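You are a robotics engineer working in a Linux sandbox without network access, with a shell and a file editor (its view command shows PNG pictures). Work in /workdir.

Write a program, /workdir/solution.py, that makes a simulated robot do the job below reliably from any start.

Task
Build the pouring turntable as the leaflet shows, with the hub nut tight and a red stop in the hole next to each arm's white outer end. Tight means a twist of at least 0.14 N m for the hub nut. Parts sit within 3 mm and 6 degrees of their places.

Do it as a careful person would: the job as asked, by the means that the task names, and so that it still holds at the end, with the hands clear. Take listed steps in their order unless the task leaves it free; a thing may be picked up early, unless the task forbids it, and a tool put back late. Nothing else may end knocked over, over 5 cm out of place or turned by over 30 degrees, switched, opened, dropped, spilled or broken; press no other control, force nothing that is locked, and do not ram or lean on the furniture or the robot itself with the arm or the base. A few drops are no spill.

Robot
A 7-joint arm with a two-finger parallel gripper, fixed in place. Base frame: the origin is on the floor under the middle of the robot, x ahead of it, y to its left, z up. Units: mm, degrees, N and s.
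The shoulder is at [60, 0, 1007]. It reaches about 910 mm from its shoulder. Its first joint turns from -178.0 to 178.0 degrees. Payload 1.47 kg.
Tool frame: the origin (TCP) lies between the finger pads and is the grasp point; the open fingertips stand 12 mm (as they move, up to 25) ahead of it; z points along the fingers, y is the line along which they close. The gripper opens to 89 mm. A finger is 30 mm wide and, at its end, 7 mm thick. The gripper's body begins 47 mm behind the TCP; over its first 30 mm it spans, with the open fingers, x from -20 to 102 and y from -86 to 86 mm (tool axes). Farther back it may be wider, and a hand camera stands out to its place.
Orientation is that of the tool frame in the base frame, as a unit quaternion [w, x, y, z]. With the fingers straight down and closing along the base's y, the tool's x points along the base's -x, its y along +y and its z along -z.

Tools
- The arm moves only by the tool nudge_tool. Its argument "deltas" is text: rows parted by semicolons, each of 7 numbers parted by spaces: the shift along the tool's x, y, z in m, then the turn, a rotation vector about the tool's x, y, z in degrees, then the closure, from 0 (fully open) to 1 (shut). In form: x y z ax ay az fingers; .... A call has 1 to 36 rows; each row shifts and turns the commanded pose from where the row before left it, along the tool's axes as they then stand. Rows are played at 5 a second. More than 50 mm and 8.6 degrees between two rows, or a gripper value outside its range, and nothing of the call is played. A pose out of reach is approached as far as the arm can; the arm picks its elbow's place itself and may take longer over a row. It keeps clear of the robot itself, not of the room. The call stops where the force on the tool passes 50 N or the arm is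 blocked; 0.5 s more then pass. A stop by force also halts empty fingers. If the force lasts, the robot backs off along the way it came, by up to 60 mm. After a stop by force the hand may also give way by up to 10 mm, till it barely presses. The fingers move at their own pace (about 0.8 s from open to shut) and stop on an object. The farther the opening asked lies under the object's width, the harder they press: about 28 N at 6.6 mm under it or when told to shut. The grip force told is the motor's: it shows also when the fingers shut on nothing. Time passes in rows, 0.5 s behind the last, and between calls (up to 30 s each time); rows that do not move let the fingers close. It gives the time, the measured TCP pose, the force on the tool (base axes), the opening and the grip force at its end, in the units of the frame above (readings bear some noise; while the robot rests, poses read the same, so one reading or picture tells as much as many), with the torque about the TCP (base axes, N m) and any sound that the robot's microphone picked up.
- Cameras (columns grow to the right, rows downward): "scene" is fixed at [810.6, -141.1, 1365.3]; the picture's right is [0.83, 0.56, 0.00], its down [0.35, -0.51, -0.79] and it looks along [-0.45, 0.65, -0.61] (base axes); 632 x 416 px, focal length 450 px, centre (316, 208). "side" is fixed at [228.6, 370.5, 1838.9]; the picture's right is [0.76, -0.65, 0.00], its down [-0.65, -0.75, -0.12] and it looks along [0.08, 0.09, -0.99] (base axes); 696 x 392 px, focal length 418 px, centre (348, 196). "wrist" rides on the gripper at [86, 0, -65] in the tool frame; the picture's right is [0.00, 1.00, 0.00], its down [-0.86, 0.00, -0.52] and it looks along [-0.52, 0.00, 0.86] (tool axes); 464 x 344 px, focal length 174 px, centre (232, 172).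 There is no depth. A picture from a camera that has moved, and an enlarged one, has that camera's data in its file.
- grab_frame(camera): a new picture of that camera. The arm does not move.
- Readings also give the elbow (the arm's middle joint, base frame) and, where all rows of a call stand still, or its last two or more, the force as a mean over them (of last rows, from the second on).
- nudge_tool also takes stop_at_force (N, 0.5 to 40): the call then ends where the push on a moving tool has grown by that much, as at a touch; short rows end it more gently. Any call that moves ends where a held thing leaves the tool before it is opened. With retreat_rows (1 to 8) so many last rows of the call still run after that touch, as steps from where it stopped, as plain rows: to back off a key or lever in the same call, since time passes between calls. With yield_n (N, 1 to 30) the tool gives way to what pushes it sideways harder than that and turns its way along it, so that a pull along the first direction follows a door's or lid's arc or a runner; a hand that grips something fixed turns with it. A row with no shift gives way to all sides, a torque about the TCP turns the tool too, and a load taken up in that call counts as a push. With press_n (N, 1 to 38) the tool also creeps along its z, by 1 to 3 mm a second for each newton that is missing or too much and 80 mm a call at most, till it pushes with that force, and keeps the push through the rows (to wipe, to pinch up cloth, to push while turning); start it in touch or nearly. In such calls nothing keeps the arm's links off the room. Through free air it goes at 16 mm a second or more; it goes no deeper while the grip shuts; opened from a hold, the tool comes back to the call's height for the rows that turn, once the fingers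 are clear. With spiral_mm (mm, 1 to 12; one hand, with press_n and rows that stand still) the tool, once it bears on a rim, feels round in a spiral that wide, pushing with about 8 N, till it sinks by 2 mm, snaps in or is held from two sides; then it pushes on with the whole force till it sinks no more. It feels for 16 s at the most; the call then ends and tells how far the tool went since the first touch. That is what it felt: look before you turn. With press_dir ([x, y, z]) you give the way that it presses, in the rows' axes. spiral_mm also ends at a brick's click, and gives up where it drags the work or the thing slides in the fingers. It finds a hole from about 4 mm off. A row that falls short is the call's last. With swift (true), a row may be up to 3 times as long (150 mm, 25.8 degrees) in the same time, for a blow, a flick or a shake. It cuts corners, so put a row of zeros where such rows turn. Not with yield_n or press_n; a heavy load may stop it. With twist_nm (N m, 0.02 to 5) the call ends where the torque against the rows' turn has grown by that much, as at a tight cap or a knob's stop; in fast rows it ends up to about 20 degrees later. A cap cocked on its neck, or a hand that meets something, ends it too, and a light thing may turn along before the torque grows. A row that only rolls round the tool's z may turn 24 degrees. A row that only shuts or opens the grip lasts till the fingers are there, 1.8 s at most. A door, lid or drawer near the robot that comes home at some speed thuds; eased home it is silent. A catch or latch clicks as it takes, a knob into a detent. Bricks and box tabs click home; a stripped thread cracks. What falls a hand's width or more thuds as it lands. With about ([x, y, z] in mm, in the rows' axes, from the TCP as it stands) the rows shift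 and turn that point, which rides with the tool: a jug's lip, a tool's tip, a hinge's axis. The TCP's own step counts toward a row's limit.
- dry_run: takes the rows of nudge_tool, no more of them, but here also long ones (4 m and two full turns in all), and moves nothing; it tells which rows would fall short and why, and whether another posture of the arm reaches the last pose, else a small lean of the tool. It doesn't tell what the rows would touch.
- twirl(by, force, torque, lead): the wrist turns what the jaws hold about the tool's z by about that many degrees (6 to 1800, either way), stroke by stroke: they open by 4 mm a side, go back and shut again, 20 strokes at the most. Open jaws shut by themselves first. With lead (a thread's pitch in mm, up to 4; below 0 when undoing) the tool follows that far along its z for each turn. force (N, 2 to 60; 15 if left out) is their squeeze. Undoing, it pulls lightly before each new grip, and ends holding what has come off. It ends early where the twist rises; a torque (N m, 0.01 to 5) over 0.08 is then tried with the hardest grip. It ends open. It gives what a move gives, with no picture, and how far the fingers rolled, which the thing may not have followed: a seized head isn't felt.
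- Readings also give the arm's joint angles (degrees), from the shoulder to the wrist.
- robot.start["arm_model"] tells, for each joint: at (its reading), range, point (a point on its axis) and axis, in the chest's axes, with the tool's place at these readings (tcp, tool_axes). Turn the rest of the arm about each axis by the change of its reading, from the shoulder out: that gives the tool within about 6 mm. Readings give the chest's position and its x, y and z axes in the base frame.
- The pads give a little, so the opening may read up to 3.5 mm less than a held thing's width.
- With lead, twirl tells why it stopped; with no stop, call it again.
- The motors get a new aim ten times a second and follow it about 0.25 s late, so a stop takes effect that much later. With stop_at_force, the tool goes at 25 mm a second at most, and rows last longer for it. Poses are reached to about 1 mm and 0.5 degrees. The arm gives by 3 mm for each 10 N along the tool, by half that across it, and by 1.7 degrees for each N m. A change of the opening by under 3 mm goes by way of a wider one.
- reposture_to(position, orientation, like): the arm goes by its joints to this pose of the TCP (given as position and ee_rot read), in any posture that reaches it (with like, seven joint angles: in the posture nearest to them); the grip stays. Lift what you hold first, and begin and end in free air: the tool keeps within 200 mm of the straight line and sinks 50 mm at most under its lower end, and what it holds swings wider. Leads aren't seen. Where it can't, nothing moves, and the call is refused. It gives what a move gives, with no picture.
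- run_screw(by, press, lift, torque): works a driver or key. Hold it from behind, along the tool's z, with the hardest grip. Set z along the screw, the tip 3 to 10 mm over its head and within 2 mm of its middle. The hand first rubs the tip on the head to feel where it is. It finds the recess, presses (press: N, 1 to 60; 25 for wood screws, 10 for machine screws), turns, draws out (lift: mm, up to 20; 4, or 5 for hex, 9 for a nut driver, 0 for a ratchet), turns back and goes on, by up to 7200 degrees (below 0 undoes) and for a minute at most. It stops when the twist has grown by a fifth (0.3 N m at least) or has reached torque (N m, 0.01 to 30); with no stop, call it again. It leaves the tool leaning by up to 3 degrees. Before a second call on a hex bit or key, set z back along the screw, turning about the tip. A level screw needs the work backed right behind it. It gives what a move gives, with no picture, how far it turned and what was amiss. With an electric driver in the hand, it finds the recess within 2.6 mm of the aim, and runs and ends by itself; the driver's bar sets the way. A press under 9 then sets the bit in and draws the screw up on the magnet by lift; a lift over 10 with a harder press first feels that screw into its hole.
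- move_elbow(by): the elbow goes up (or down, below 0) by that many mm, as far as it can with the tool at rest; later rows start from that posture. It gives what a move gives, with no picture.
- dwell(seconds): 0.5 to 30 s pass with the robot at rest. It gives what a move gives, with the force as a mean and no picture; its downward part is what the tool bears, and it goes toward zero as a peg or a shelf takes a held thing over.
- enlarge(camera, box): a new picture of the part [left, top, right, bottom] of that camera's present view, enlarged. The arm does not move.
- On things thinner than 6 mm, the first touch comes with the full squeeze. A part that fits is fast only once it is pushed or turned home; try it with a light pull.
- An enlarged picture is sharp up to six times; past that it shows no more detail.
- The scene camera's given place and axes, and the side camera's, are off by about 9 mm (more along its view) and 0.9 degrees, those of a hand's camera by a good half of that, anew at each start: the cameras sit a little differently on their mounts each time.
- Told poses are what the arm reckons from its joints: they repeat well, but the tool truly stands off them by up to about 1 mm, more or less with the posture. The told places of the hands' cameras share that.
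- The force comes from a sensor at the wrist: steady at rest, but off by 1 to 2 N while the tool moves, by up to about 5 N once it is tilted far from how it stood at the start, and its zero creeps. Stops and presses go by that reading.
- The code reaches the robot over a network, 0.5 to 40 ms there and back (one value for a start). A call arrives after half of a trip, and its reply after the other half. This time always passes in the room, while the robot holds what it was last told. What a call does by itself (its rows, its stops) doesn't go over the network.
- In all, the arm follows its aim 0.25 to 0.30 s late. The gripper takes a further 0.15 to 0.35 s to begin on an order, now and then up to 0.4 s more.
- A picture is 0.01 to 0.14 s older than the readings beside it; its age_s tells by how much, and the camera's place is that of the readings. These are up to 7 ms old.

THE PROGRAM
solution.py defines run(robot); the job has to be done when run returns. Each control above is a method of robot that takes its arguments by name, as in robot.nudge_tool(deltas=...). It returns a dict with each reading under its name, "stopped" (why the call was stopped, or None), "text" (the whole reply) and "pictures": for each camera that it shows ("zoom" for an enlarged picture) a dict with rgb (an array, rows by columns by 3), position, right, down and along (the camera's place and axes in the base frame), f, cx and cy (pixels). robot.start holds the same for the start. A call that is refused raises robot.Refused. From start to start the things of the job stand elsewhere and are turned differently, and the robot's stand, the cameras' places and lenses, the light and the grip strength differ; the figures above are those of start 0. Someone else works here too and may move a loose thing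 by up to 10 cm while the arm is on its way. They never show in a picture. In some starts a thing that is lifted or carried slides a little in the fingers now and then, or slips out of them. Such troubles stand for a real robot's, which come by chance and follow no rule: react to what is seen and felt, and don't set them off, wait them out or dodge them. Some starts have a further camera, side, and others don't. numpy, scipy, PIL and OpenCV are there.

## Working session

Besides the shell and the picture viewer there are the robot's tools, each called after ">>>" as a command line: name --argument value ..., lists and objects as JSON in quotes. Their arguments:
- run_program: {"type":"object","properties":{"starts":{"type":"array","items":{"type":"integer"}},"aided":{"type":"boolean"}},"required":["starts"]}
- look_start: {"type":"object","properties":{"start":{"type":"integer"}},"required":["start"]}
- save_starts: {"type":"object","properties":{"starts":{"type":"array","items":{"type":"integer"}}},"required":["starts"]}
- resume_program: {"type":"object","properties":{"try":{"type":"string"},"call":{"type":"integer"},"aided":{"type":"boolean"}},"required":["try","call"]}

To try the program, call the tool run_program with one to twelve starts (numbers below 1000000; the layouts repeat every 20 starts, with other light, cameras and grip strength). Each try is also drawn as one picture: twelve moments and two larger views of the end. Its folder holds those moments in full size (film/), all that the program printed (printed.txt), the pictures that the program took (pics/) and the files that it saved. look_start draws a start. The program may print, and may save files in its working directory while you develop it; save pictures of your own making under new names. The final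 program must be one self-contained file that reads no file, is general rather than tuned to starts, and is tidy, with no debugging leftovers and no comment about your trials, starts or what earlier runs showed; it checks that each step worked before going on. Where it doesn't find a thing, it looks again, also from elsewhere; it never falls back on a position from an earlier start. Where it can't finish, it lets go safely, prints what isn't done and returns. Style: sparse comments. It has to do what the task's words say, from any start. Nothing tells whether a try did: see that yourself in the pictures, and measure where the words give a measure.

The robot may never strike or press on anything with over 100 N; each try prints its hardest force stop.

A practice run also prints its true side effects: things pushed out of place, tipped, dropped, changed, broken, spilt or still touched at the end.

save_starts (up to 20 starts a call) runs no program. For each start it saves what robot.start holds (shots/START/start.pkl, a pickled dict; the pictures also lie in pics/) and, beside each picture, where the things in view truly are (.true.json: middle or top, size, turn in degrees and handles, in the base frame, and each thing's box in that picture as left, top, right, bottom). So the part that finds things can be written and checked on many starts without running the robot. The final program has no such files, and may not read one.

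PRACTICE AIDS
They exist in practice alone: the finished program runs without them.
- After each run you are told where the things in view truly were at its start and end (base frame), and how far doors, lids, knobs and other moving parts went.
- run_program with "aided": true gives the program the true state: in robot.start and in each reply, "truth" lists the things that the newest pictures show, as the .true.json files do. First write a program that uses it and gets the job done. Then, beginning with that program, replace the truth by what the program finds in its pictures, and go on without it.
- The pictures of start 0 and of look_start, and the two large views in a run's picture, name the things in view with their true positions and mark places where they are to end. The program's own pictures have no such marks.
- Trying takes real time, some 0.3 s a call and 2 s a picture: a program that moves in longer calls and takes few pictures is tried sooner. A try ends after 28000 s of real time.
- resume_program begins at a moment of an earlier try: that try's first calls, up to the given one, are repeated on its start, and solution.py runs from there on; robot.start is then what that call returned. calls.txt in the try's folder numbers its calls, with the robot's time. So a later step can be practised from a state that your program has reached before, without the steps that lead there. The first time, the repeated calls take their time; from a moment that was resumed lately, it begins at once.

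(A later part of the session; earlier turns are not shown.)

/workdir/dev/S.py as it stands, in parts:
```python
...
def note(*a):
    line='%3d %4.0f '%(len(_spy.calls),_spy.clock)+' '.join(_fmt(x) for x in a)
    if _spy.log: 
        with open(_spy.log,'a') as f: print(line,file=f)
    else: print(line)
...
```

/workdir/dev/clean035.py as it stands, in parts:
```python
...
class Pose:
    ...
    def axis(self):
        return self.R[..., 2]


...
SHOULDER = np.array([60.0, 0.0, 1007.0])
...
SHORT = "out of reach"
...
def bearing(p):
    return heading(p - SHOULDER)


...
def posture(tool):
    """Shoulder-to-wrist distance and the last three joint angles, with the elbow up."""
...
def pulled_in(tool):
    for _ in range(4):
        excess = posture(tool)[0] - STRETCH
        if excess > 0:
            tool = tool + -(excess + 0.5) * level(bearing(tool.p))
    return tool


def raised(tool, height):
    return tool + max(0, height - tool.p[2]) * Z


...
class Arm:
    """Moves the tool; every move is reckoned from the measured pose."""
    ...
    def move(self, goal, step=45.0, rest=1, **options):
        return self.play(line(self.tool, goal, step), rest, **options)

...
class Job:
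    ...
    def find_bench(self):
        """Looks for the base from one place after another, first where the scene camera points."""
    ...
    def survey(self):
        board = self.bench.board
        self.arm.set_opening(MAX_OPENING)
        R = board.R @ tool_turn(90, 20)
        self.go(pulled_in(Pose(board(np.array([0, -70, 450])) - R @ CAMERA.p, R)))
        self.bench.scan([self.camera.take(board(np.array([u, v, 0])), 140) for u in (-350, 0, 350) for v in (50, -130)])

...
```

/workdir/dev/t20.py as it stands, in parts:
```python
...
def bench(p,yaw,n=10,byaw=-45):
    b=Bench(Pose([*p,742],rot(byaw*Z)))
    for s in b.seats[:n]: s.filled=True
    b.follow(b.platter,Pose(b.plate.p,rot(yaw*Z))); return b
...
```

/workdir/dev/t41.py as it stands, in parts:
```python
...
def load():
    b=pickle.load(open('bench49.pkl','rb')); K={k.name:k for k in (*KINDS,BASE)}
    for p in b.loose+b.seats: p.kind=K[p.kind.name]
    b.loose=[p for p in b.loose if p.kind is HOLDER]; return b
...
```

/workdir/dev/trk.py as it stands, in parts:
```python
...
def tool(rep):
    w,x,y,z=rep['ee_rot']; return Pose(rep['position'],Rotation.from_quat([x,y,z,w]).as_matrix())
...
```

>>> save_starts --starts '[1000,1001,1002,1003,1004,1005,1006,1007,1008,1009,1010,1011,1012,1013,1014,1015,1016,1017,1018,1019]'

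```text
shots/1000: start.pkl, pics/000_scene.true.json, pics/000_wrist.true.json, pics/000_side.true.json
shots/1001: start.pkl, pics/000_scene.true.json, pics/000_wrist.true.json, pics/000_side.true.json
shots/1002: start.pkl, pics/000_scene.true.json, pics/000_wrist.true.json, pics/000_side.true.json
shots/1003: start.pkl, pics/000_scene.true.json, pics/000_wrist.true.json, pics/000_side.true.json
shots/1004: start.pkl, pics/000_scene.true.json, pics/000_wrist.true.json, pics/000_side.true.json
shots/1005: start.pkl, pics/000_scene.true.json, pics/000_wrist.true.json, pics/000_side.true.json
shots/1006: start.pkl, pics/000_scene.true.json, pics/000_wrist.true.json, pics/000_side.true.json
shots/1007: start.pkl, pics/000_scene.true.json, pics/000_wrist.true.json, pics/000_side.true.json
shots/1008: start.pkl, pics/000_scene.true.json, pics/000_wrist.true.json, pics/000_side.true.json
shots/1009: start.pkl, pics/000_scene.true.json, pics/000_wrist.true.json, pics/000_side.true.json
shots/1010: start.pkl, pics/000_scene.true.json, pics/000_wrist.true.json, pics/000_side.true.json
shots/1011: start.pkl, pics/000_scene.true.json, pics/000_wrist.true.json, pics/000_side.true.json
shots/1012: start.pkl, pics/000_scene.true.json, pics/000_wrist.true.json, pics/000_side.true.json
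shots/1013: start.pkl, pics/000_scene.true.json, pics/000_wrist.true.json, pics/000_side.true.json
shots/1014: start.pkl, pics/000_scene.true.json, pics/000_wrist.true.json, pics/000_side.true.json
shots/1015: start.pkl, pics/000_scene.true.json, pics/000_wrist.true.json, pics/000_side.true.json
shots/1016: start.pkl, pics/000_scene.true.json, pics/000_wrist.true.json, pics/000_side.true.json
shots/1017: start.pkl, pics/000_scene.true.json, pics/000_wrist.true.json, pics/000_side.true.json
shots/1018: start.pkl, pics/000_scene.true.json, pics/000_wrist.true.json, pics/000_side.true.json
shots/1019: start.pkl, pics/000_scene.true.json, pics/000_wrist.true.json, pics/000_side.true.json
```

>>> save_starts --starts '[1020,1021,1022,1023,1024,1025,1026,1027,1028,1029,1030,1031,1032,1033,1034,1035,1036,1037,1038,1039]'

```text
shots/1020: start.pkl, pics/000_scene.true.json, pics/000_wrist.true.json, pics/000_side.true.json
shots/1021: start.pkl, pics/000_scene.true.json, pics/000_wrist.true.json, pics/000_side.true.json
shots/1022: start.pkl, pics/000_scene.true.json, pics/000_wrist.true.json, pics/000_side.true.json
shots/1023: start.pkl, pics/000_scene.true.json, pics/000_wrist.true.json, pics/000_side.true.json
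shots/1024: start.pkl, pics/000_scene.true.json, pics/000_wrist.true.json, pics/000_side.true.json
shots/1025: start.pkl, pics/000_scene.true.json, pics/000_wrist.true.json, pics/000_side.true.json
shots/1026: start.pkl, pics/000_scene.true.json, pics/000_wrist.true.json, pics/000_side.true.json
shots/1027: start.pkl, pics/000_scene.true.json, pics/000_wrist.true.json, pics/000_side.true.json
shots/1028: start.pkl, pics/000_scene.true.json, pics/000_wrist.true.json, pics/000_side.true.json
shots/1029: start.pkl, pics/000_scene.true.json, pics/000_wrist.true.json, pics/000_side.true.json
shots/1030: start.pkl, pics/000_scene.true.json, pics/000_wrist.true.json, pics/000_side.true.json
shots/1031: start.pkl, pics/000_scene.true.json, pics/000_wrist.true.json, pics/000_side.true.json
shots/1032: start.pkl, pics/000_scene.true.json, pics/000_wrist.true.json, pics/000_side.true.json
shots/1033: start.pkl, pics/000_scene.true.json, pics/000_wrist.true.json, pics/000_side.true.json
shots/1034: start.pkl, pics/000_scene.true.json, pics/000_wrist.true.json, pics/000_side.true.json
shots/1035: start.pkl, pics/000_scene.true.json, pics/000_wrist.true.json, pics/000_side.true.json
shots/1036: start.pkl, pics/000_scene.true.json, pics/000_wrist.true.json, pics/000_side.true.json
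shots/1037: start.pkl, pics/000_scene.true.json, pics/000_wrist.true.json, pics/000_side.true.json
shots/1038: start.pkl, pics/000_scene.true.json, pics/000_wrist.true.json, pics/000_side.true.json
shots/1039: start.pkl, pics/000_scene.true.json, pics/000_wrist.true.json, pics/000_side.true.json
```

>>> save_starts --starts '[155,175,195,215,235,255,275,295,315,335,355,375,395,415,435,455,475,495,515,535]'

```text
shots/155: start.pkl, pics/000_scene.true.json, pics/000_wrist.true.json, pics/000_side.true.json
shots/175: start.pkl, pics/000_scene.true.json, pics/000_wrist.true.json, pics/000_side.true.json
shots/195: start.pkl, pics/000_scene.true.json, pics/000_wrist.true.json, pics/000_side.true.json
shots/215: start.pkl, pics/000_scene.true.json, pics/000_wrist.true.json, pics/000_side.true.json
shots/235: start.pkl, pics/000_scene.true.json, pics/000_wrist.true.json, pics/000_side.true.json
shots/255: start.pkl, pics/000_scene.true.json, pics/000_wrist.true.json, pics/000_side.true.json
shots/275: start.pkl, pics/000_scene.true.json, pics/000_wrist.true.json, pics/000_side.true.json
shots/295: start.pkl, pics/000_scene.true.json, pics/000_wrist.true.json, pics/000_side.true.json
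shots/315: start.pkl, pics/000_scene.true.json, pics/000_wrist.true.json, pics/000_side.true.json
shots/335: start.pkl, pics/000_scene.true.json, pics/000_wrist.true.json, pics/000_side.true.json
shots/355: start.pkl, pics/000_scene.true.json, pics/000_wrist.true.json, pics/000_side.true.json
shots/375: start.pkl, pics/000_scene.true.json, pics/000_wrist.true.json, pics/000_side.true.json
shots/395: start.pkl, pics/000_scene.true.json, pics/000_wrist.true.json, pics/000_side.true.json
shots/415: start.pkl, pics/000_scene.true.json, pics/000_wrist.true.json, pics/000_side.true.json
shots/435: start.pkl, pics/000_scene.true.json, pics/000_wrist.true.json, pics/000_side.true.json
shots/455: start.pkl, pics/000_scene.true.json, pics/000_wrist.true.json, pics/000_side.true.json
shots/475: start.pkl, pics/000_scene.true.json, pics/000_wrist.true.json, pics/000_side.true.json
shots/495: start.pkl, pics/000_scene.true.json, pics/000_wrist.true.json, pics/000_side.true.json
shots/515: start.pkl, pics/000_scene.true.json, pics/000_wrist.true.json, pics/000_side.true.json
shots/535: start.pkl, pics/000_scene.true.json, pics/000_wrist.true.json, pics/000_side.true.json
```

```bash
cd /workdir; python - <<'E'
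import pickle,glob
for f in sorted(glob.glob('shots/*/start.pkl'),key=lambda f:int(f.split('/')[1])):
    if int(f.split('/')[1])<100: continue
    s=pickle.load(open(f,'rb')); print(f.split('/')[1],s['joint angles'],s['position'],s['elbow'])
E
```

```text
135 [83.4, 61.0, -119.3, 117.5, 50.5, 98.9, 135.0] [463.1, -8.9, 1026.8] [132.9, 236.9, 1170.9]
155 [95.2, -22.5, 0.5, 133.7, 0.2, 68.8, -84.4] [23.6, 357.9, 999.3] [64.9, -62.8, 1298.0]
175 [47.1, 2.7, 1.2, 94.8, -0.1, 82.5, -131.7] [387.5, 367.3, 1082.4] [103.9, 49.0, 1296.9]
195 [31.6, -2.1, 0.7, 101.0, 0.0, 81.1, -147.8] [455.9, 249.9, 1078.6] [94.9, 22.1, 1302.1]
215 [82.3, -47.1, -55.3, 127.8, -37.3, 85.0, -138.4] [424.1, 46.9, 1012.9] [77.0, -198.0, 1228.0]
235 [84.1, -10.6, 0.2, 121.4, 0.0, 69.1, -95.7] [102.2, 419.7, 1008.5] [60.0, -2.1, 1305.0]
255 [69.6, -15.2, -35.0, 110.8, -8.7, 81.9, -143.2] [423.9, 202.0, 1081.9] [75.9, -44.0, 1301.0]
275 [46.7, 2.3, 0.4, 100.8, 0.0, 76.9, -133.0] [394.6, 359.5, 1048.9] [104.1, 47.1, 1298.0]
295 [71.9, -41.6, -36.8, 124.6, -23.4, 90.8, -137.7] [368.5, 93.4, 1082.9] [38.9, -165.2, 1254.0]
315 [59.5, -21.8, 0.1, 119.2, 0.1, 82.5, -120.4] [244.5, 315.9, 1084.3] [29.8, -52.0, 1298.9]
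335 [53.7, -40.3, -38.7, 127.2, -23.9, 86.6, -156.3] [391.8, -5.4, 1060.3] [-6.9, -146.8, 1257.0]
355 [58.6, -16.5, 2.0, 128.5, 0.6, 68.0, -119.7] [249.7, 340.2, 999.6] [40.8, -27.0, 1303.0]
375 [81.5, -42.4, -53.1, 116.2, -32.7, 92.2, -144.4] [438.2, 29.7, 1076.2] [76.0, -178.9, 1244.9]
395 [34.8, 1.3, 3.2, 105.8, -0.1, 72.8, -142.0] [442.6, 298.9, 1025.0] [106.9, 36.1, 1298.9]
415 [74.6, -49.3, -50.1, 121.3, -35.6, 94.4, -146.5] [414.9, -13.7, 1065.6] [46.0, -204.1, 1223.9]
435 [88.1, -22.8, 1.1, 119.6, 0.4, 83.2, -90.9] [63.3, 360.1, 1087.2] [57.0, -65.0, 1296.9]
455 [84.4, 6.7, 0.3, 95.7, 0.0, 77.5, -95.3] [107.8, 511.6, 1047.0] [68.0, 85.9, 1291.9]
475 [89.5, 8.5, 1.0, 102.9, -0.2, 68.6, -89.4] [55.4, 518.5, 989.5] [60.0, 94.9, 1289.0]
495 [30.5, -6.9, -2.0, 109.2, -0.3, 77.7, -151.4] [451.2, 210.3, 1060.3] [75.0, 6.8, 1304.1]
515 [62.5, -30.1, -0.9, 138.8, -0.5, 71.2, -118.2] [215.2, 284.4, 1003.2] [14.0, -90.2, 1287.0]
535 [51.9, -5.0, 0.3, 105.7, 0.0, 79.3, -127.9] [338.2, 358.6, 1069.1] [76.0, 20.9, 1302.9]
1000 [90.0, -8.7, 0.9, 120.3, 0.1, 68.4, -89.1] [52.6, 430.5, 1003.7] [59.1, 6.9, 1305.0]
1001 [57.4, -14.7, -23.6, 119.0, -6.1, 74.5, -143.9] [412.6, 209.9, 1039.2] [63.2, -35.1, 1303.2]
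1002 [84.2, -11.2, 0.5, 119.9, 0.2, 71.3, -95.3] [98.4, 418.2, 1021.2] [59.0, -4.8, 1304.8]
1003 [76.8, -14.6, -0.5, 127.7, -0.1, 66.9, -103.6] [154.4, 387.2, 993.9] [55.1, -22.1, 1303.9]
1004 [51.0, -10.6, 0.6, 125.7, 0.1, 64.9, -128.5] [318.9, 326.5, 983.0] [58.0, -2.0, 1305.0]
1005 [86.8, -14.4, 0.9, 114.7, 0.2, 79.6, -92.4] [75.2, 405.0, 1071.6] [57.9, -21.9, 1303.9]
1006 [87.3, -36.8, -61.7, 112.5, -31.8, 87.5, -147.1] [474.9, 36.3, 1060.7] [99.0, -157.2, 1256.9]
1007 [57.6, 0.3, 0.4, 105.4, 0.0, 74.4, -122.0] [314.8, 407.4, 1035.3] [89.2, 46.0, 1299.9]
1008 [75.5, -13.0, 2.0, 111.7, 0.5, 81.4, -102.7] [147.3, 401.8, 1082.2] [54.8, -14.1, 1303.8]
1009 [84.9, -43.6, -50.9, 120.5, -32.1, 90.3, -136.9] [419.0, 74.6, 1063.4] [85.1, -181.1, 1242.0]
1010 [42.1, 1.9, 1.7, 103.6, -0.1, 74.5, -136.2] [413.1, 338.6, 1034.1] [104.9, 42.9, 1298.1]
1011 [93.8, -1.3, 0.4, 100.0, 0.0, 81.2, -85.7] [24.7, 470.9, 1079.0] [57.2, 46.0, 1301.1]
1012 [43.5, -9.9, -9.7, 113.3, -1.7, 76.4, -145.7] [420.9, 232.9, 1052.4] [66.9, -6.0, 1305.2]
1013 [87.7, -20.0, 0.3, 127.0, 0.0, 73.0, -92.1] [73.2, 375.0, 1027.1] [57.8, -51.1, 1300.1]
1014 [55.9, -24.5, 0.3, 123.0, 0.1, 81.5, -123.9] [255.7, 292.8, 1074.7] [18.1, -61.0, 1294.9]
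1015 [49.7, -24.5, 0.7, 129.9, 0.3, 74.6, -129.8] [284.8, 272.4, 1032.7] [12.2, -56.2, 1295.0]
1016 [104.1, -0.5, 0.1, 109.1, 0.0, 71.4, -75.8] [-56.4, 460.6, 1018.3] [48.0, 48.1, 1300.0]
1017 [26.2, 2.1, 10.0, 111.1, -0.5, 66.8, -143.6] [451.5, 285.3, 987.8] [111.9, 35.9, 1298.0]
1018 [87.3, -36.0, -56.9, 111.8, -29.5, 89.9, -143.7] [457.2, 65.9, 1080.6] [97.0, -151.2, 1261.2]
1019 [80.4, -8.2, 1.1, 105.4, 0.2, 82.8, -98.6] [123.6, 431.0, 1091.8] [60.8, 10.0, 1303.9]
1020 [59.1, -14.6, -23.7, 112.9, -5.9, 80.6, -143.0] [409.4, 215.6, 1076.3] [64.1, -34.0, 1303.0]
1021 [47.7, 2.5, 0.5, 99.1, -0.1, 78.4, -131.9] [388.3, 366.8, 1057.5] [104.0, 48.9, 1297.1]
1022 [92.9, -10.3, 1.3, 115.2, 0.2, 75.2, -85.8] [27.7, 424.6, 1044.7] [59.0, -0.8, 1305.3]
1023 [49.3, 2.8, 0.7, 96.1, -0.1, 81.0, -130.1] [377.3, 377.8, 1073.4] [103.0, 51.0, 1297.0]
1024 [92.2, -38.5, -58.3, 113.0, -32.0, 89.7, -139.3] [455.7, 82.8, 1070.8] [111.0, -158.9, 1254.1]
1025 [40.8, -11.9, 2.4, 109.8, 0.5, 82.0, -137.1] [362.5, 287.2, 1086.8] [52.1, -3.9, 1305.1]
1026 [76.6, -44.2, -62.8, 126.0, -38.9, 80.5, -150.2] [454.2, -24.4, 990.1] [61.9, -193.0, 1234.1]
1027 [52.3, -20.9, 0.2, 130.7, 0.1, 70.3, -127.7] [283.9, 292.9, 1009.6] [26.0, -44.0, 1298.9]
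1028 [89.6, -44.6, -61.6, 119.4, -38.2, 86.6, -140.5] [461.0, 42.2, 1027.1] [105.1, -188.0, 1233.0]
1029 [75.7, -7.8, 1.4, 113.3, 0.0, 74.4, -102.9] [158.5, 428.1, 1040.8] [62.0, 12.2, 1304.0]
1030 [78.6, -9.0, 1.2, 122.2, 0.2, 66.8, -100.2] [134.7, 420.8, 994.1] [59.9, 5.8, 1305.1]
1031 [63.8, -33.1, -30.6, 133.7, -16.6, 76.2, -138.4] [363.9, 144.9, 1020.8] [29.9, -121.0, 1277.2]
1032 [54.8, -17.4, -16.9, 116.8, -5.1, 80.0, -140.5] [383.1, 224.8, 1070.3] [50.1, -41.0, 1301.9]
1033 [38.2, 1.4, 2.1, 100.1, -0.1, 78.5, -139.7] [431.7, 314.6, 1059.5] [106.2, 38.3, 1299.1]
1034 [57.0, -26.8, 0.1, 125.4, 0.0, 81.4, -122.9] [244.9, 286.6, 1071.4] [13.1, -72.1, 1292.1]
1035 [62.2, -25.7, 3.3, 130.3, 1.5, 75.3, -115.3] [199.9, 317.9, 1035.1] [19.9, -69.0, 1294.1]
1036 [61.9, 4.5, 1.4, 103.1, -0.1, 72.4, -116.7] [285.7, 447.9, 1018.8] [94.1, 67.0, 1295.0]
1037 [81.9, -51.1, -44.0, 122.5, -33.1, 97.7, -134.3] [381.8, 54.2, 1084.2] [68.1, -207.2, 1220.0]
1038 [74.2, -0.6, 1.1, 108.5, 0.0, 72.1, -104.8] [180.3, 459.7, 1021.9] [72.9, 47.9, 1300.9]
1039 [66.6, -28.8, -0.7, 139.2, -0.4, 69.6, -113.9] [194.9, 300.0, 995.4] [22.9, -88.0, 1288.9]
```

```bash
cd /workdir; ls dev; grep -rn "reposture" dev/*.py | head; grep -l reposture runs/*/calls.txt | head; cat dev/mk.sh; sed -n 104,190p solution.py
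```

```text
S.py
S013.py
S014.py
S015.py
S016.py
S017.py
S019.py
S023.py
S024.py
S025.py
S026.py
S027.py
S028.py
S029.py
S030.py
S033.py
S034.py
S034pre.py
S035.py
Snew.py
bench49.pkl
cal.pkl
cal0.py
cl.py
clean030.py
clean035.py
crop.py
e1.py
e2.py
e3.py
e4.py
ed.py
ev.py
ev.sh
geo.py
geo2.py
hook.py
hook2.py
hook3.py
inhand
j.sh
judge.py
lg.sh
lib0.py
mk.sh
off.py
p0_head.py
p1_arm.py
p2_view.py
p3_fit.py
p4_parts.py
p5_scene.py
p6_job.py
prep.py
probe.py
replay.py
scans
show.py
showc.py
spy.py
strip.py
surv.py
t.py
t10.py
t11.py
t12.py
t13.py
t14.py
t15.py
t16.py
t17.py
t18.py
t19.py
t2.py
t20.py
t21.py
t22.py
t23.py
t24.py
t25.py
t26.py
t27.py
t28.py
t29.py
t3.py
t30.py
t31.py
t32.py
t33.py
t34.py
t35.py
t36.py
t37.py
t38.py
t39.py
t4.py
t40.py
t41.py
t42.py
t43.py
t44.py
t45.py
t46.py
t47.py
t48.py
t49.py
t5.py
t50.py
t6.py
t7.py
t8.py
t9.py
tl.py
tr.py
trk.py
vis0.py
dev/S013.py:237:            self.read(self.robot.reposture_to(position=self.tool.p.tolist(), orientation=[w, x, y, z],
dev/S014.py:238:            self.read(self.robot.reposture_to(position=self.tool.p.tolist(), orientation=[w, x, y, z],
dev/S015.py:238:            self.read(self.robot.reposture_to(position=self.tool.p.tolist(), orientation=[w, x, y, z],
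dev/S016.py:246:            self.read(self.robot.reposture_to(position=self.tool.p.tolist(), orientation=[w, x, y, z],
dev/S017.py:250:            self.read(self.robot.reposture_to(position=self.tool.p.tolist(), orientation=[w, x, y, z],
dev/S019.py:250:            self.read(self.robot.reposture_to(position=self.tool.p.tolist(), orientation=[w, x, y, z],
dev/Snew.py:237:            self.read(self.robot.reposture_to(position=self.tool.p.tolist(), orientation=[w, x, y, z],
#!/bin/sh
cd /workdir/dev; cat p[0-9]_*.py spy.py > S.py; cp S.py ../solution.py
    return norm(a.p - b.p) < distance and norm(rotvec(a.R.T @ b.R)) < angle


# ---------------------------------------------------------------- the arm

SHOULDER = np.array([60.0, 0.0, 1007.0])
UPPER_ARM, FOREARM, FOREARM_BEND, WRIST_SIDE, WRIST_BACK = 297.7, 351.2, 12.75, 76.0, 247.0
STRETCH = 641.0
MAX_OPENING = 89.0
SHORT = "out of reach"
CAMERA = Pose([86.3, 0.0, -64.8], np.array([[0, -0.856, -0.517], [1, 0, 0], [0, -0.517, 0.856]]))


def bearing(p):
    return heading(p - SHOULDER)


def tool_turn(yaw, tilt=0.0):
    """Fingers down with the camera towards yaw, then tilted to point that way."""
    return rot(yaw * Z) @ rot(-tilt * Y) @ np.diag([1.0, -1.0, -1.0])


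def fingertip(opening):
    return np.sqrt(55 ** 2 - (opening / 2 - 9) ** 2) - 30.0


def hand_boxes(opening):
    """The hand as boxes (low corner, high corner) in the tool frame, with y mirrored."""
    w, tip = opening / 2, fingertip(opening)
    return np.array([
        [[-15.5, w, tip - 11], [15.5, w + 7, tip]],
        [[-15.5, w, tip - 38], [15.5, w + 13, tip - 11]],
        [[-19, max(0, w - 10), -47], [19, w + 18, tip - 38]],
        [[-8, w, -47], [8, w + 32, tip - 44]],
        [[-8, w, -80], [8, w + 52, tip - 58]],
        [[-30, 0, -100], [30, 54, -47]],
        [[-58, 0, -125], [-30, 20, -82]],
        [[73, 0, -104], [113, 22, -67]],
        [[-40, 0, -290], [75, 54, -100]]])


def corners(low, high):
    """The corners of a box of the hand and of its mirror image."""
    return np.array(list(product(*zip([low[0], -high[1], low[2]], high))))


def posture(tool):
    """Shoulder-to-wrist distance and the last three joint angles, with the elbow up."""
    z, back = tool.axis, tool.p - WRIST_BACK * tool.axis - SHOULDER
    fore = unit(back)
    for _ in range(5):
        side = unit(fore - dot(fore, z)[..., None] * z)
        wrist = back - WRIST_SIDE * side
        reach, out = norm(wrist), unit(wrist * [1, 1, 0])
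        bend = np.arccos(np.clip((FOREARM ** 2 + reach ** 2 - UPPER_ARM ** 2) / (2 * FOREARM * reach), -1, 1))
        pitch = (np.arcsin(wrist[..., 2] / reach) - bend - np.radians(FOREARM_BEND))[..., None]
        fore = np.cos(pitch) * out + np.sin(pitch) * Z
    under = np.sin(pitch) * out - np.cos(pitch) * Z
    roll = np.degrees(np.arctan2(dot(z, np.cross(fore, under)), dot(z, under)))
    return reach, roll, between(fore, z), -heading((side[..., None] * tool.R).sum(-2))


def strain(tool):
    """0 for an easy pose, 1 and more for one that the arm should not be asked for."""
    reach, roll, bend, twist = posture(tool)
    return np.max([0 * reach, (reach - STRETCH + 20) / 20, (abs(roll) - 60) / 45, (30 - bend) / 15,
                   (bend - 120) / 35, (abs(twist) - 120) / 50], 0)


def pulled_in(tool):
    for _ in range(4):
        excess = posture(tool)[0] - STRETCH
        if excess > 0:
            tool = tool + -(excess + 0.5) * level(bearing(tool.p))
    return tool


def raised(tool, height):
    return tool + max(0, height - tool.p[2]) * Z


def line(start, goal, step=45.0):
    turn = rotvec(start.R.T @ goal.R)
    n = int(max(norm(goal.p - start.p) / step, norm(turn) / 8)) + 1
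    return [Pose(start.p + (goal.p - start.p) * t, start.R @ rot(turn * t)) for t in np.arange(1, n + 1) / n]
```

```bash
cd /workdir; sed -n 238,256p dev/S019.py; cat dev/spy.py; cat dev/probe.py | head -60
```

```text
        way = [start, *(pulled_in(bend(pose_at(t))) for t in np.linspace(0, 1, n + 1)), goal]
        return [pose for a, b in zip(way, way[1:]) if not alike(a, b, 0.01, 0.01) for pose in line(a, b, step + 9)]

    def keep_posture(self):
        """Brings the elbow back up; if it drifts aside, the first joint runs into its end."""
        if abs(self.joints[2]) > 15:
            self.read(self.robot.move_elbow(by=200))
            note("elbow", np.array(self.joints))
        if abs(self.joints[2]) > 100:
            self.move(pulled_in(raised(self.tool, SHOULDER[2] - 40)))
            x, y, z, w = Rotation.from_matrix(self.tool.R).as_quat()
            like = [bearing(self.tool.p), 20, 0, 80, 0, 70, posture(self.tool)[3]]
            self.read(self.robot.reposture_to(position=self.tool.p.tolist(), orientation=[w, x, y, z],
                                              like=[float(angle) for angle in like]))
            note("REPOSTURE", np.array(self.joints))

    def travel(self, goal, bend, step):
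        """Goes to goal on the way that bend makes of the straight one."""
        for _ in range(3):


# ================================================================ DEV ONLY
import pickle as _pk, time as _t, traceback as _tb, os as _os
np.set_printoptions(precision=1, suppress=True, linewidth=250)
_spy = None
_NAME={'ball cage':'cage','steel ball':'ball','turntable platter':'platter','turntable arm':'arm','canvas stop':'stop'}
def _err(kind, pose, yaw=False):
    T=[t for t in (_spy.truth or []) if _NAME.get(t['name'])==kind.name]
    if not T: return ''
    mid=pose({'stop':17,'platter':15,'cage':8}.get(kind.name,kind.middle[2])*Z)
    t=min(T,key=lambda t:norm(mid-t['centre']))
    if yaw: return 'yaw_err %.1f'%wrap(heading(pose.R[:,0])-t['yaw'],60 if kind is CAGE else 90)
    return 'e%.0f'%norm(mid-t['centre'])+(' t%d/%d'%(between(pose.axis,Z),t['tilt']) if t['tilt'] or between(pose.axis,Z)>4 else '')
def _fmt(a):
    if isinstance(a,float) or isinstance(a,np.floating): return '%.2f'%a
    if isinstance(a,View): return '<pic %d>'%a.number
    if isinstance(a,Bench): return ' '.join('%s:%d(%s)'%(p.kind.name[:4],100*p.share,_err(p.kind,p.pose) or 't%d z%.0f'%(between(p.pose.axis,Z),p.pose.p[2]-a.board.p[2])) for p in a.loose if p.kind is not HOLDER and not getattr(p,'told',0) and not setattr(p,'told',1))
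    if isinstance(a,tuple): return str(np.array(a))
    return str(a)
def note(*a):
    line='%3d %4.0f '%(len(_spy.calls),_spy.clock)+' '.join(_fmt(x) for x in a)
    if _spy.log: 
        with open(_spy.log,'a') as f: print(line,file=f)
    else: print(line)
_vi=View.__init__
def _vinit(s,c,p): _vi(s,c,p); s.number=len(_spy.calls) if _spy else 0
View.__init__=_vinit
class Spy:
    def __init__(s, robot, log='log.txt', past=None, start=None):
        s.r=robot; s.start=start or robot.start; s.Refused=robot.Refused; s.calls=[]; s.truth=s.start.get('truth'); s.clock=0; s.log=log; s.past=past or []
        s.drop=None; s.rng=np.random.default_rng(int(s.start['pictures']['wrist']['rgb'].sum())); s.drops={}
    def dropped(s,kw):
        rows=[r.split() for r in kw['deltas'].split(';')]; k=int(s.rng.uniform(0,DROP_SPAN)*max(1,len(rows)-6)); w=s.drop; s.drop=None
        rows=rows[:k+4]
        for r in rows[k:]: r[6]='%.3f'%(1-(w+14)/89)
        s.r.nudge_tool(deltas=';'.join(' '.join(r) for r in rows))
        rep=s.r.nudge_tool(deltas='0 0 0 0 0 0 %.3f'%(1-(w+14)/89)); rep['stopped']='INJECTED at row %d: left the tool'%k; rep['opening']=0.0
        return rep
    def __getattr__(s, name):
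        def call(**kw):
            if len(s.calls)<len(s.past):
                n,k,rep=s.past[len(s.calls)]
                if n!=name: raise RuntimeError('replay differs at %d: %s / %s'%(len(s.calls)+1,n,name))
            elif name=='nudge_tool' and s.drop: rep=s.dropped(kw)
            else: rep=getattr(s.r,name)(**kw)
            s.calls.append((name,kw,rep)); s.truth=rep.get('truth',s.truth) if rep.get('pictures') else s.truth; s.clock=rep.get('clock',s.clock)
            if rep.get('stopped') and 'stop_at_force' not in kw: note('  stopped',name,rep['stopped'])
            return rep
        return call
def _load(run, n=None):
    from PIL import Image
    start,calls=_pk.load(open('/workdir/runs/%s/calls.pkl'%run,'rb'))
    import glob
    files=iter(sorted((f for f in glob.glob('/workdir/runs/%s/pics/*.png'%run) if '/000_' not in f),key=lambda f:int(f.split('/')[-1].split('_')[0])))
    for k,(name,kw,rep) in enumerate(calls[:n]):
        for c,p in rep.get('pictures',{}).items(): p['rgb']=np.array(Image.open(next(files)).convert('RGB'))
    LATE_AT[:]=[int(l.split()[0]) for l in open('/workdir/runs/%s/log.txt'%run) if 'INJECTED at the hover' in l and (n is None or int(l.split()[0])<=n)]
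    OFF_AT.clear(); OFF_AT.update({int(l.split()[0]):np.array(l.split('[')[1].split(']')[0].split(),float) for l in open('/workdir/runs/%s/log.txt'%run) if 'OFFAIM' in l and (n is None or int(l.split()[0])<n)})
    return start,calls[:n]
OFF_AT={}
DROPS={}
NODROP=[]
DROP_SPAN=1.0
_go=Job.go
def _goo(s,tool):
    if s.held and len(_spy.calls)>=len(_spy.past) and int(_spy.start['pictures']['wrist']['rgb'].sum()) not in NODROP:
        n=s.held.kind.name; p,most=DROPS.get(n,(0,0))
        if _spy.rng.random()<p and _spy.drops.get(n,0)<most: _spy.drop=s.held.kind.width; _spy.drops[n]=_spy.drops.get(n,0)+1
    return _go(s,tool)
Job.go=_goo
LATE={}
OFFAIM=0
LATE_AT=[]
_lower=Job.lower
def _low(s,kind,tool):
    p,most=LATE.get(kind.name,(0,0)); n='late '+kind.name
    if len(_spy.calls)+2 in LATE_AT or len(_spy.calls)>=len(_spy.past) and _spy.rng.random()<p and _spy.drops.get(n,0)<most:
        _spy.drops[n]=_spy.drops.get(n,0)+1
        off=_spy.rng.choice([0,0,2,6])*level(_spy.rng.uniform(0,360))
        s.arm.move(s.arm.tool+off); s.arm.grip(kind.width+14); s.arm.opening=0.0
        raise Trouble('INJECTED at the hover, %.0f mm off'%norm(off))
    if kind is STOP and len(_spy.calls)>=len(_spy.past) and _spy.rng.random()<OFFAIM:
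        off=_spy.rng.uniform(3,6)*level(_spy.rng.uniform(0,360)); note('OFFAIM',off); tool=tool+off
    if len(_spy.calls) in OFF_AT and len(_spy.calls)<len(_spy.past): tool=tool+OFF_AT[len(_spy.calls)]
    return _lower(s,kind,tool)
Job.lower=_low
_run=run
RESUME=None
def run(robot):
    global _spy
    _spy=Spy(robot)
    if RESUME:
        start,past=_load(*RESUME); _spy=Spy(robot,past=past,start=start)
    try: _run(_spy); print(_verdict())
    except Exception: note(_tb.format_exc()); print(_tb.format_exc()[-600:])
    for name,kw,rep in _spy.calls:
        for p in rep.get('pictures',{}).values(): p.pop('rgb',None)
    _pk.dump((_spy.start,_spy.calls),open('calls.pkl','wb'))

def _verdict():
    T=[rep['truth'] for n,kw,rep in _spy.calls if rep.get('pictures') and 'truth' in rep][-2:]
    return ''
import numpy as np
from scipy.spatial.transform import Rotation
def run(robot):
    r=robot.start
    def show(r,tag):
        w,x,y,z=r['ee_rot']; R=Rotation.from_quat([x,y,z,w]).as_matrix(); p=np.array(r['position'])
        T=robot.enlarge(camera='wrist',box=[152,120,312,240])['truth']
        T=robot.grab_frame(camera='scene')['truth']
        st=min((t for t in T if t['name']=='canvas stop'),key=lambda t:np.linalg.norm(p-t['centre']))
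        a=min((t for t in T if t['name']=='turntable arm'),key=lambda t:np.linalg.norm(np.subtract(st['centre'],t['centre'])))
        hole=np.array(a['centre'])+40*np.array([np.cos(np.radians(a['yaw'])),np.sin(np.radians(a['yaw'])),0])
        print(tag,p,r['contact_force'],r['opening'],'stop-hole',(st['centre']-hole).round(1),'tilt',st['tilt'],'in tool',((st['centre']-p)@R).round(1),'arm',a['yaw'],a['tilt'])
        return R
    R=show(r,'start')
    for k in range(7):
        d=R.T@np.array([0,0,-2.0])/1000
        r=robot.nudge_tool(deltas='%f %f %f 0 0 0 1;0 0 0 0 0 0 1'%tuple(d)); show(r,k)
```

```bash
cd /workdir; cp dev/clean035.py solution.py; cat >> solution.py <<'E'


def run(robot):
    import pickle
    np.set_printoptions(precision=0, suppress=True, linewidth=200)
    first = pickle.load(open('/workdir/shots/135/start.pkl', 'rb'))
    for k in ('arm_model', 'chest position', 'pictures'):
        robot.start[k] = first[k]
    print(first['arm_model']['range'])
    read = Arm.read
    def told(s, reply):
        read(s, reply)
        print(s.joints, s.tool.p, s.tool.axis.round(1).tolist(), reply.get('elbow'), reply.get('stopped'), SHORT in reply.get('text', ''))
        return reply
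    Arm.read = told
    job = Job(robot)
    job.find_bench()
E
```

```text
(no output)
```

>>> resume_program --try "036_start135" --call 1

```text
start 135: the program ran to its end; ended at 64 s after 39 calls; force stops 0; side effects: none; picture: runs/041_start135/film.png
truly, at the start (base frame, mm): ball cage middle [712.0, 313.0, 749.0], turned 119.0 degrees; steel ball middle [558.0, 93.0, 739.0], turned 141.0 degrees; steel ball middle [634.0, 225.0, 750.0], turned -142.0 degrees; steel ball middle [639.0, 485.0, 750.0], turned -64.0 degrees; steel ball middle [530.0, 359.0, 750.0], turned 109.0 degrees; steel ball middle [547.0, 167.0, 750.0], turned -168.0 degrees; steel ball middle [499.0, 158.0, 739.0], turned -4.0 degrees; turntable platter middle [254.0, 757.0, 756.0], turned -41.0 degrees; turntable arm middle [55.0, 716.0, 747.0], turned -51.0 degrees; canvas stop middle [237.0, 419.0, 747.0], turned -160.0 degrees; turntable arm middle [119.0, 599.0, 748.0], turned 27.0 degrees; canvas stop middle [318.0, 465.0, 758.0], turned 77.0 degrees; turntable arm middle [206.0, 565.0, 748.0], turned 45.0 degrees; canvas stop middle [372.0, 397.0, 758.0], turned -94.0 degrees; turntable arm middle [210.0, 506.0, 748.0], turned 45.0 degrees; canvas stop middle [364.0, 346.0, 754.0], turned -1.0 degrees
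truly, at the end (base frame, mm): ball cage middle [712.0, 313.0, 749.0], turned 119.0 degrees; steel ball middle [558.0, 93.0, 739.0], turned 141.0 degrees; steel ball middle [634.0, 225.0, 750.0], turned -142.0 degrees; steel ball middle [639.0, 485.0, 750.0], turned -64.0 degrees; steel ball middle [530.0, 359.0, 750.0], turned 109.0 degrees; steel ball middle [547.0, 167.0, 750.0], turned -168.0 degrees; steel ball middle [499.0, 158.0, 739.0], turned -4.0 degrees; turntable platter middle [254.0, 757.0, 756.0], turned -41.0 degrees; turntable arm middle [55.0, 716.0, 747.0], turned -51.0 degrees; canvas stop middle [237.0, 419.0, 747.0], turned -160.0 degrees; turntable arm middle [119.0, 599.0, 748.0], turned 27.0 degrees; canvas stop middle [318.0, 465.0, 758.0], turned 77.0 degrees; turntable arm middle [206.0, 565.0, 748.0], turned 45.0 degrees; canvas stop middle [372.0, 397.0, 758.0], turned -94.0 degrees; turntable arm middle [210.0, 506.0, 748.0], turned 45.0 degrees; canvas stop middle [364.0, 346.0, 754.0], turned -1.0 degrees
.1, -18.9, 1298.9] None False
[ 117.   -1. -134.  119.   20.   48.  -14.] [ 574. -105.  979.] [0.3, 0.2, -0.9] [112.1, -18.9, 1298.9] None True
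[ 113.   -0. -133.  119.   21.   48.  -15.] [ 565. -142.  981.] [0.3, 0.2, -0.9] [110.0, -21.0, 1300.2] None False
[ 113.   -0. -133.  119.   21.   48.  -15.] [ 565. -142.  981.] [0.3, 0.2, -0.9] [110.0, -21.0, 1300.2] None True
[ 108.   -1. -133.  119.   21.   48.  -15.] [ 554. -180.  982.] [0.3, 0.1, -0.9] [108.0, -25.1, 1300.0] None False
[ 108.   -1. -133.  119.   21.   48.  -15.] [ 554. -180.  982.] [0.3, 0.1, -0.9] [108.9, -25.0, 1299.8] None True
[ 104.   -0. -133.  119.   21.   47.  -15.] [ 539. -217.  982.] [0.3, 0.1, -0.9] [105.9, -27.9, 1300.0] None False
[ 104.   -0. -133.  119.   21.   47.  -15.] [ 539. -217.  982.] [0.3, 0.1, -0.9] [105.9, -27.9, 1300.0] None True
[ 100.   -0. -133.  119.   21.   48.  -14.] [ 521. -252.  983.] [0.4, 0.1, -0.9] [103.9, -31.0, 1300.1] None False
[ 100.   -0. -133.  119.   21.   48.  -14.] [ 521. -252.  983.] [0.4, 0.1, -0.9] [104.1, -31.7, 1300.0] None True
[  95.   -0. -133.  120.   21.   47.  -15.] [ 501. -286.  982.] [0.4, 0.1, -0.9] [101.0, -33.9, 1299.9] None False
[  95.   -0. -133.  120.   21.   47.  -15.] [ 501. -286.  982.] [0.4, 0.1, -0.9] [101.0, -33.9, 1299.9] None True
[  91.   -0. -134.  119.   21.   47.  -15.] [ 478. -319.  982.] [0.4, 0.0, -0.9] [99.1, -37.1, 1300.0] None False
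[  91.   -0. -134.  119.   21.   47.  -15.] [ 478. -319.  982.] [0.4, 0.0, -0.9] [99.1, -37.1, 1300.0] None True
[  87.   -0. -134.  119.   21.   48.  -15.] [ 452. -350.  982.] [0.4, 0.0, -0.9] [95.9, -41.1, 1299.9] None False
[  87.   -0. -134.  119.   21.   48.  -15.] [ 452. -350.  982.] [0.4, 0.0, -0.9] [95.9, -41.1, 1299.9] None True
[  83.   -0. -134.  119.   21.   48.  -15.] [ 425. -377.  981.] [0.4, -0.0, -0.9] [93.1, -43.0, 1299.9] None False
[  83.   -0. -134.  119.   21.   48.  -15.] [ 425. -377.  981.] [0.4, -0.0, -0.9] [93.1, -43.0, 1299.9] None True
[ 53. -24.  -4. 131.  -2.  43.   2.] [ 369.  354. 1101.] [0.3, 0.4, -0.9] [17.9, -59.9, 1296.0] None False
[ 61.  36. -10.  79.   6.  65. -95.] [434. 511. 895.] [0.0, -0.0, -1.0] [171.0, 183.1, 1214.1] None False
[ 78.  20. -29. 110.  18.  32. -12.] [455. 479. 921.] [0.2, 0.3, -0.9] [115.9, 136.1, 1265.9] None False
[ 78.  20. -29. 110.  18.  32. -12.] [455. 479. 921.] [0.2, 0.3, -0.9] [115.9, 136.1, 1265.9] None True
[ 76.  43. -43.  78.  30.  70.  76.] [491. 463. 896.] [-0.0, 0.0, -1.0] [150.1, 213.0, 1195.1] None False
```

```bash
cd /workdir; head -8 runs/041_start135/printed.txt; cp dev/clean035.py solution.py; cat >> solution.py <<'E'


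def run(robot):
    np.set_printoptions(precision=0, suppress=True, linewidth=200)
    arm = Arm(robot)
    print(arm.joints, arm.tool.p)
    arm.move(pulled_in(raised(arm.tool, SHOULDER[2] - 40)))
    print(arm.joints, arm.tool.p)
    x, y, z, w = Rotation.from_matrix(arm.tool.R).as_quat()
    for twist in (float(posture(arm.tool)[3]), 0.0):
        like = [float(bearing(arm.tool.p)), -15, 0, 120, 0, 45, twist]
        try:
            r = arm.read(robot.reposture_to(position=arm.tool.p.tolist(), orientation=[w, x, y, z], like=like))
            print(like, arm.joints, arm.tool.p, r['text'][:400])
        except robot.Refused as e:
            print(like, 'refused', e)
E
```

```text
[[-175.0, 175.0], [-116.0, 118.0], [-175.0, 175.0], [-3.0, 181.0], [-175.0, 175.0], [-95.0, 178.0], [-175.0, 175.0]]
[ 136.   19. -143.  122.   12.   73.  169.] [ 463.   -9. 1027.] [0.0, -0.0, -1.0] [41.8, 59.9, 1298.0] None True
[ 161.   15. -164.  122.    4.   72.  175.] [ 463.   -9. 1026.] [0.0, -0.0, -1.0] [38.0, 22.1, 1303.0] None True
[ 161.   15. -164.  122.    4.   72.  175.] [ 463.   -9. 1027.] [0.0, -0.0, -1.0] [38.0, 23.0, 1302.9] None False
[ 138.  -10. -143.  120.   10.   46.  123.] [577. -15. 912.] [0.1, 0.2, -1.0] [148.1, -36.1, 1289.0] None False
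[ 138.   -9. -143.  120.   10.   46.  123.] [577. -15. 912.] [0.1, 0.2, -1.0] [148.1, -36.1, 1289.0] None True
[ 126.   -4. -134.  119.   17.   47.   65.] [583. -33. 959.] [0.2, 0.2, -0.9] [123.9, -24.0, 1297.1] None False
[ 126.   -4. -134.  119.   17.   47.   65.] [583. -33. 959.] [0.2, 0.2, -0.9] [124.2, -24.8, 1297.1] None True
```

>>> resume_program --try "036_start135" --call 1

```text
start 135: the program ran to its end; ended at 9 s after 3 calls; force stops 0; side effects: none; picture: runs/042_start135/film.png
truly, at the start (base frame, mm): ball cage middle [712.0, 313.0, 749.0], turned 119.0 degrees; steel ball middle [558.0, 93.0, 739.0], turned 141.0 degrees; steel ball middle [634.0, 225.0, 750.0], turned -142.0 degrees; steel ball middle [639.0, 485.0, 750.0], turned -64.0 degrees; steel ball middle [530.0, 359.0, 750.0], turned 109.0 degrees; steel ball middle [547.0, 167.0, 750.0], turned -168.0 degrees; steel ball middle [499.0, 158.0, 739.0], turned -4.0 degrees; turntable platter middle [254.0, 757.0, 756.0], turned -41.0 degrees; turntable arm middle [55.0, 716.0, 747.0], turned -51.0 degrees; canvas stop middle [237.0, 419.0, 747.0], turned -160.0 degrees; turntable arm middle [119.0, 599.0, 748.0], turned 27.0 degrees; canvas stop middle [318.0, 465.0, 758.0], turned 77.0 degrees; turntable arm middle [206.0, 565.0, 748.0], turned 45.0 degrees; canvas stop middle [372.0, 397.0, 758.0], turned -94.0 degrees; turntable arm middle [210.0, 506.0, 748.0], turned 45.0 degrees; canvas stop middle [364.0, 346.0, 754.0], turned -1.0 degrees
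truly, at the end (base frame, mm): ball cage middle [712.0, 313.0, 749.0], turned 119.0 degrees; steel ball middle [558.0, 93.0, 739.0], turned 141.0 degrees; steel ball middle [634.0, 225.0, 750.0], turned -142.0 degrees; steel ball middle [639.0, 485.0, 750.0], turned -64.0 degrees; steel ball middle [530.0, 359.0, 750.0], turned 109.0 degrees; steel ball middle [547.0, 167.0, 750.0], turned -168.0 degrees; steel ball middle [499.0, 158.0, 739.0], turned -4.0 degrees; turntable platter middle [254.0, 757.0, 756.0], turned -41.0 degrees; turntable arm middle [55.0, 716.0, 747.0], turned -51.0 degrees; canvas stop middle [237.0, 419.0, 747.0], turned -160.0 degrees; turntable arm middle [119.0, 599.0, 748.0], turned 27.0 degrees; canvas stop middle [318.0, 465.0, 758.0], turned 77.0 degrees; turntable arm middle [206.0, 565.0, 748.0], turned 45.0 degrees; canvas stop middle [372.0, 397.0, 758.0], turned -94.0 degrees; turntable arm middle [210.0, 506.0, 748.0], turned 45.0 degrees; canvas stop middle [364.0, 346.0, 754.0], turned -1.0 degrees
[ 136.   19. -143.  122.   12.   73.  169.] [ 463.   -9. 1027.]
[ 136.   19. -143.  122.   12.   73.  168.] [ 463.   -9. 1027.]
[-1.279028421063799, -15, 0, 120, 0, 45, 178.81850465565262] [-29. -16.  24. 122.   7.  73. 173.] [ 463.   -9. 1027.] clock: 6.7
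position: [463.3, -9.1, 1026.8]
ee_rot: [-0.001, 0.001, 1.0, -0.002]
contact_force: [0.0, 0.1, 0.3]
ft_torque: [0.0, 0.01, 0.01]
opening: 88.7
finger_force: 0.0
joint angles: [-28.7, -16.0, 24.4, 122.0, 6.6, 72.8, 173.0]
elbow: [40.0, 36.0, 1301.9]
chest position: [0.1, -0.0, 1007.0]
chest axes: [[1.0, 0.0, 0.0], [0.0, 1.0, 0.0], [0.0, 0.0, 1.0]]
[-1.2925939392517245, -15, 0, 120, 0, 45, 0.0] [-104.  -72.   58.  116.   58.  108.  129.] [ 464.   -9. 1026.] clock: 8.9
position: [464.0, -9.1, 1025.9]
ee_rot: [-0.002, -0.001, 1.0, -0.002]
contact_force: [-0.3, -0.4, 0.0]
ft_torque: [0.06, -0.04, 0.02]
opening: 88.7
finger_force: 0.0
joint angles: [-103.9, -71.7, 57.9, 116.1, 57.6, 108.3, 129.2]
elbow: [168.1, 250.9, 1126.0]
chest position: [0.2, -0.0, 1007.0]
chest axes: [[1.0, -0.0001, 0.0], [0.0001, 1.0, 0.0], [0.0, 0.0, 1.0]]
```

```bash
cd /workdir; cp dev/clean035.py solution.py; python - <<'E'
import pickle,glob,numpy as np
n=0
for f in sorted(glob.glob('runs/0[23]*_start*/calls.pkl')):
    if f.split('/')[1][:3]<'023': continue
    try: start,calls=pickle.load(open(f,'rb'))
    except Exception as e: print(f,e); continue
    n+=1
    J=[(k+1,nm,np.array(r['joint angles'])) for k,(nm,kw,r) in enumerate(calls) if 'joint angles' in r]
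    bad=[(k,j.round().tolist()) for k,nm,j in J if nm=='move_elbow' and (abs(j[2])>90 or abs(j[[0,4]]).max()>125 or j[5]<0)]
    if bad: print(f.split('/')[1],bad[:4],len(bad))
print(n)
E
grep -n "keep_posture" -A8 dev/p1_arm.py | head -40; grep -n "def unwind" -A18 dev/p1_arm.py; cat dev/strip.py | head -30; head -14 solution.py
```

```text
025_start29 [(559, [165.0, -30.0, -145.0, 124.0, 34.0, 64.0, -141.0]), (562, [146.0, 1.0, -125.0, 119.0, 37.0, 78.0, -95.0]), (564, [147.0, 1.0, -120.0, 118.0, 29.0, 68.0, -65.0]), (566, [146.0, 2.0, -117.0, 118.0, 26.0, 62.0, -47.0])] 15
88
159:    def keep_posture(self):
160-        """Brings the elbow back up and the wrist back round; astray, they cost the arm its reach."""
161-        if abs(self.joints[2]) > 15:
162-            self.read(self.robot.move_elbow(by=200))
163-        if abs(self.joints[[0, 2, 4]]).max() > 125 or self.joints[5] < 0:
164-            self.unwind()
165-
166-    def travel(self, goal, bend, step):
167-        """Goes to goal on the way that bend makes of the straight one."""
--
169:            self.keep_posture()
170-            stopped = self.play(self.sweep(goal, bend, step), rest=2)
171-            if not stopped and not alike(self.tool, goal, 2.5, 1.2):
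172-                stopped = self.move(goal, rest=2)
173-            if stopped != SHORT:
174-                break
175-        return stopped
176-
177-    def set_opening(self, opening):
143:    def unwind(self):
144-        """Rises, and leads the joints back to an easy posture."""
145-        self.move(pulled_in(raised(self.tool, SHOULDER[2] - 40)))
146-        easy = np.array([bearing(self.tool.p), -15, 0, 120, 0, 45, 0])
147-        for _ in range(12):
148-            turns = easy - self.joints
149-            turns[4:] *= abs(turns[1:4:2]).max() < 40
150-            if abs(turns[4:]).max() < 15 and abs(turns).max() < 40:
151-                break
152-            turns = turns.clip(-45, 45)
153-            first = self.motion(self.joints).inv @ self.tool
154-            way = [self.motion(self.joints + turns * t) @ first for t in np.linspace(0, 1, 10)]
155-            self.play([pose for a, b in zip(way, way[1:]) for pose in line(a, b)], rest=1)
156-            self.read(self.robot.move_elbow(by=200))
157-            note("UNWIND", self.joints, self.tool.p)
158-
159-    def keep_posture(self):
160-        """Brings the elbow back up and the wrist back round; astray, they cost the arm its reach."""
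161-        if abs(self.joints[2]) > 15:
"""Builds the clean solution: p*.py without note(...) lines."""
import glob,re,sys,ast
src=''.join(open(f).read() for f in sorted(glob.glob('/workdir/dev/p[0-9]_*.py')))
out=[l for l in src.split('\n') if not re.match(r'\s*(if .*: )?note\(',l)]
txt='\n'.join(out).rstrip('\n')+'\n'
assert 'note(' not in txt and '_err' not in txt
ast.parse(txt)
open(sys.argv[1] if len(sys.argv)>1 else '/workdir/solution.py','w').write(txt)
print(len(out),'lines; longest',max(map(len,out)))
"""Builds the pouring turntable, guided by the wrist camera. Units: mm, degrees, N."""
from contextlib import suppress
from functools import cached_property
from itertools import product

import cv2
import numpy as np
from scipy.ndimage import gaussian_filter1d
from scipy.spatial import cKDTree
from scipy.spatial.transform import Rotation

X, Y, Z = np.eye(3)
```

```bash
cd /workdir/dev; python - <<'E'
s=open('p1_arm.py').read()
old='''    def keep_posture(self):
        """Brings the elbow back up and the wrist back round; astray, they cost the arm its reach."""
        if abs(self.joints[2]) > 15:
            self.read(self.robot.move_elbow(by=200))
'''
new='''    def turn_shoulder(self):
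        """Rises, and turns the upper arm back round, which rows cannot do while it stands upright."""
        self.move(pulled_in(raised(self.tool, SHOULDER[2] - 40)))
        x, y, z, w = Rotation.from_matrix(self.tool.R).as_quat().tolist()
        like = np.array([bearing(self.tool.p), -15, 0, *self.joints[3:]]).tolist()
        with suppress(self.robot.Refused):
            self.read(self.robot.reposture_to(position=self.tool.p.tolist(), orientation=[w, x, y, z], like=like))
        note("SHOULDER", self.joints, self.tool.p)

    def keep_posture(self):
        """Brings the elbow back up and the wrist back round; astray, they cost the arm its reach."""
        if abs(self.joints[2]) > 15:
            self.read(self.robot.move_elbow(by=200))
        if abs(self.joints[2]) > 100:
            self.turn_shoulder()
'''
assert s.count(old)==1
open('p1_arm.py','w').write(s.replace(old,new))
E
python strip.py clean037.py; diff clean035.py clean037.py; cp clean037.py ../solution.py; cat >> ../solution.py <<'E'


def run(robot):
    np.set_printoptions(precision=0, suppress=True, linewidth=200)
    job = Job(robot)
    arm = job.arm
    print('start', arm.joints, arm.tool.p)
    rng = np.random.default_rng(int(abs(arm.tool.p).sum()))
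    if abs(arm.joints[2]) < 100:
        x, y, z, w = Rotation.from_matrix(arm.tool.R).as_quat().tolist()
        j = arm.joints.copy()
        s = rng.choice([-1, 1]) if abs(bearing(arm.tool.p)) < 20 else -1
        j[:3] = (bearing(arm.tool.p) - s * rng.uniform(60, 110), rng.uniform(15, 60), s * rng.uniform(110, 160)) if rng.random() < 0.6 else (bearing(arm.tool.p) - 150, 20, 160)
        try:
            arm.read(robot.reposture_to(position=arm.tool.p.tolist(), orientation=[w, x, y, z], like=j.tolist()))
        except robot.Refused as e:
            print('flip refused', e)
        print('flipped', arm.joints)
    for name in ('turn_shoulder', 'unwind'):
        def told(f=getattr(arm, name), name=name):
            a = arm.joints.copy(); f(); print(name, a, '->', arm.joints, arm.tool.p)
        setattr(arm, name, told)
    job.find_bench()
    job.survey()
    print('end', arm.joints, len(job.bench.loose))
E
```

```text
1908 lines; longest 120
263a264,271
>     def turn_shoulder(self):
>         """Rises, and turns the upper arm back round, which rows cannot do while it stands upright."""
>         self.move(pulled_in(raised(self.tool, SHOULDER[2] - 40)))
>         x, y, z, w = Rotation.from_matrix(self.tool.R).as_quat().tolist()
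>         like = np.array([bearing(self.tool.p), -15, 0, *self.joints[3:]]).tolist()
>         with suppress(self.robot.Refused):
>             self.read(self.robot.reposture_to(position=self.tool.p.tolist(), orientation=[w, x, y, z], like=like))
> 
267a276,277
>         if abs(self.joints[2]) > 100:
>             self.turn_shoulder()
```

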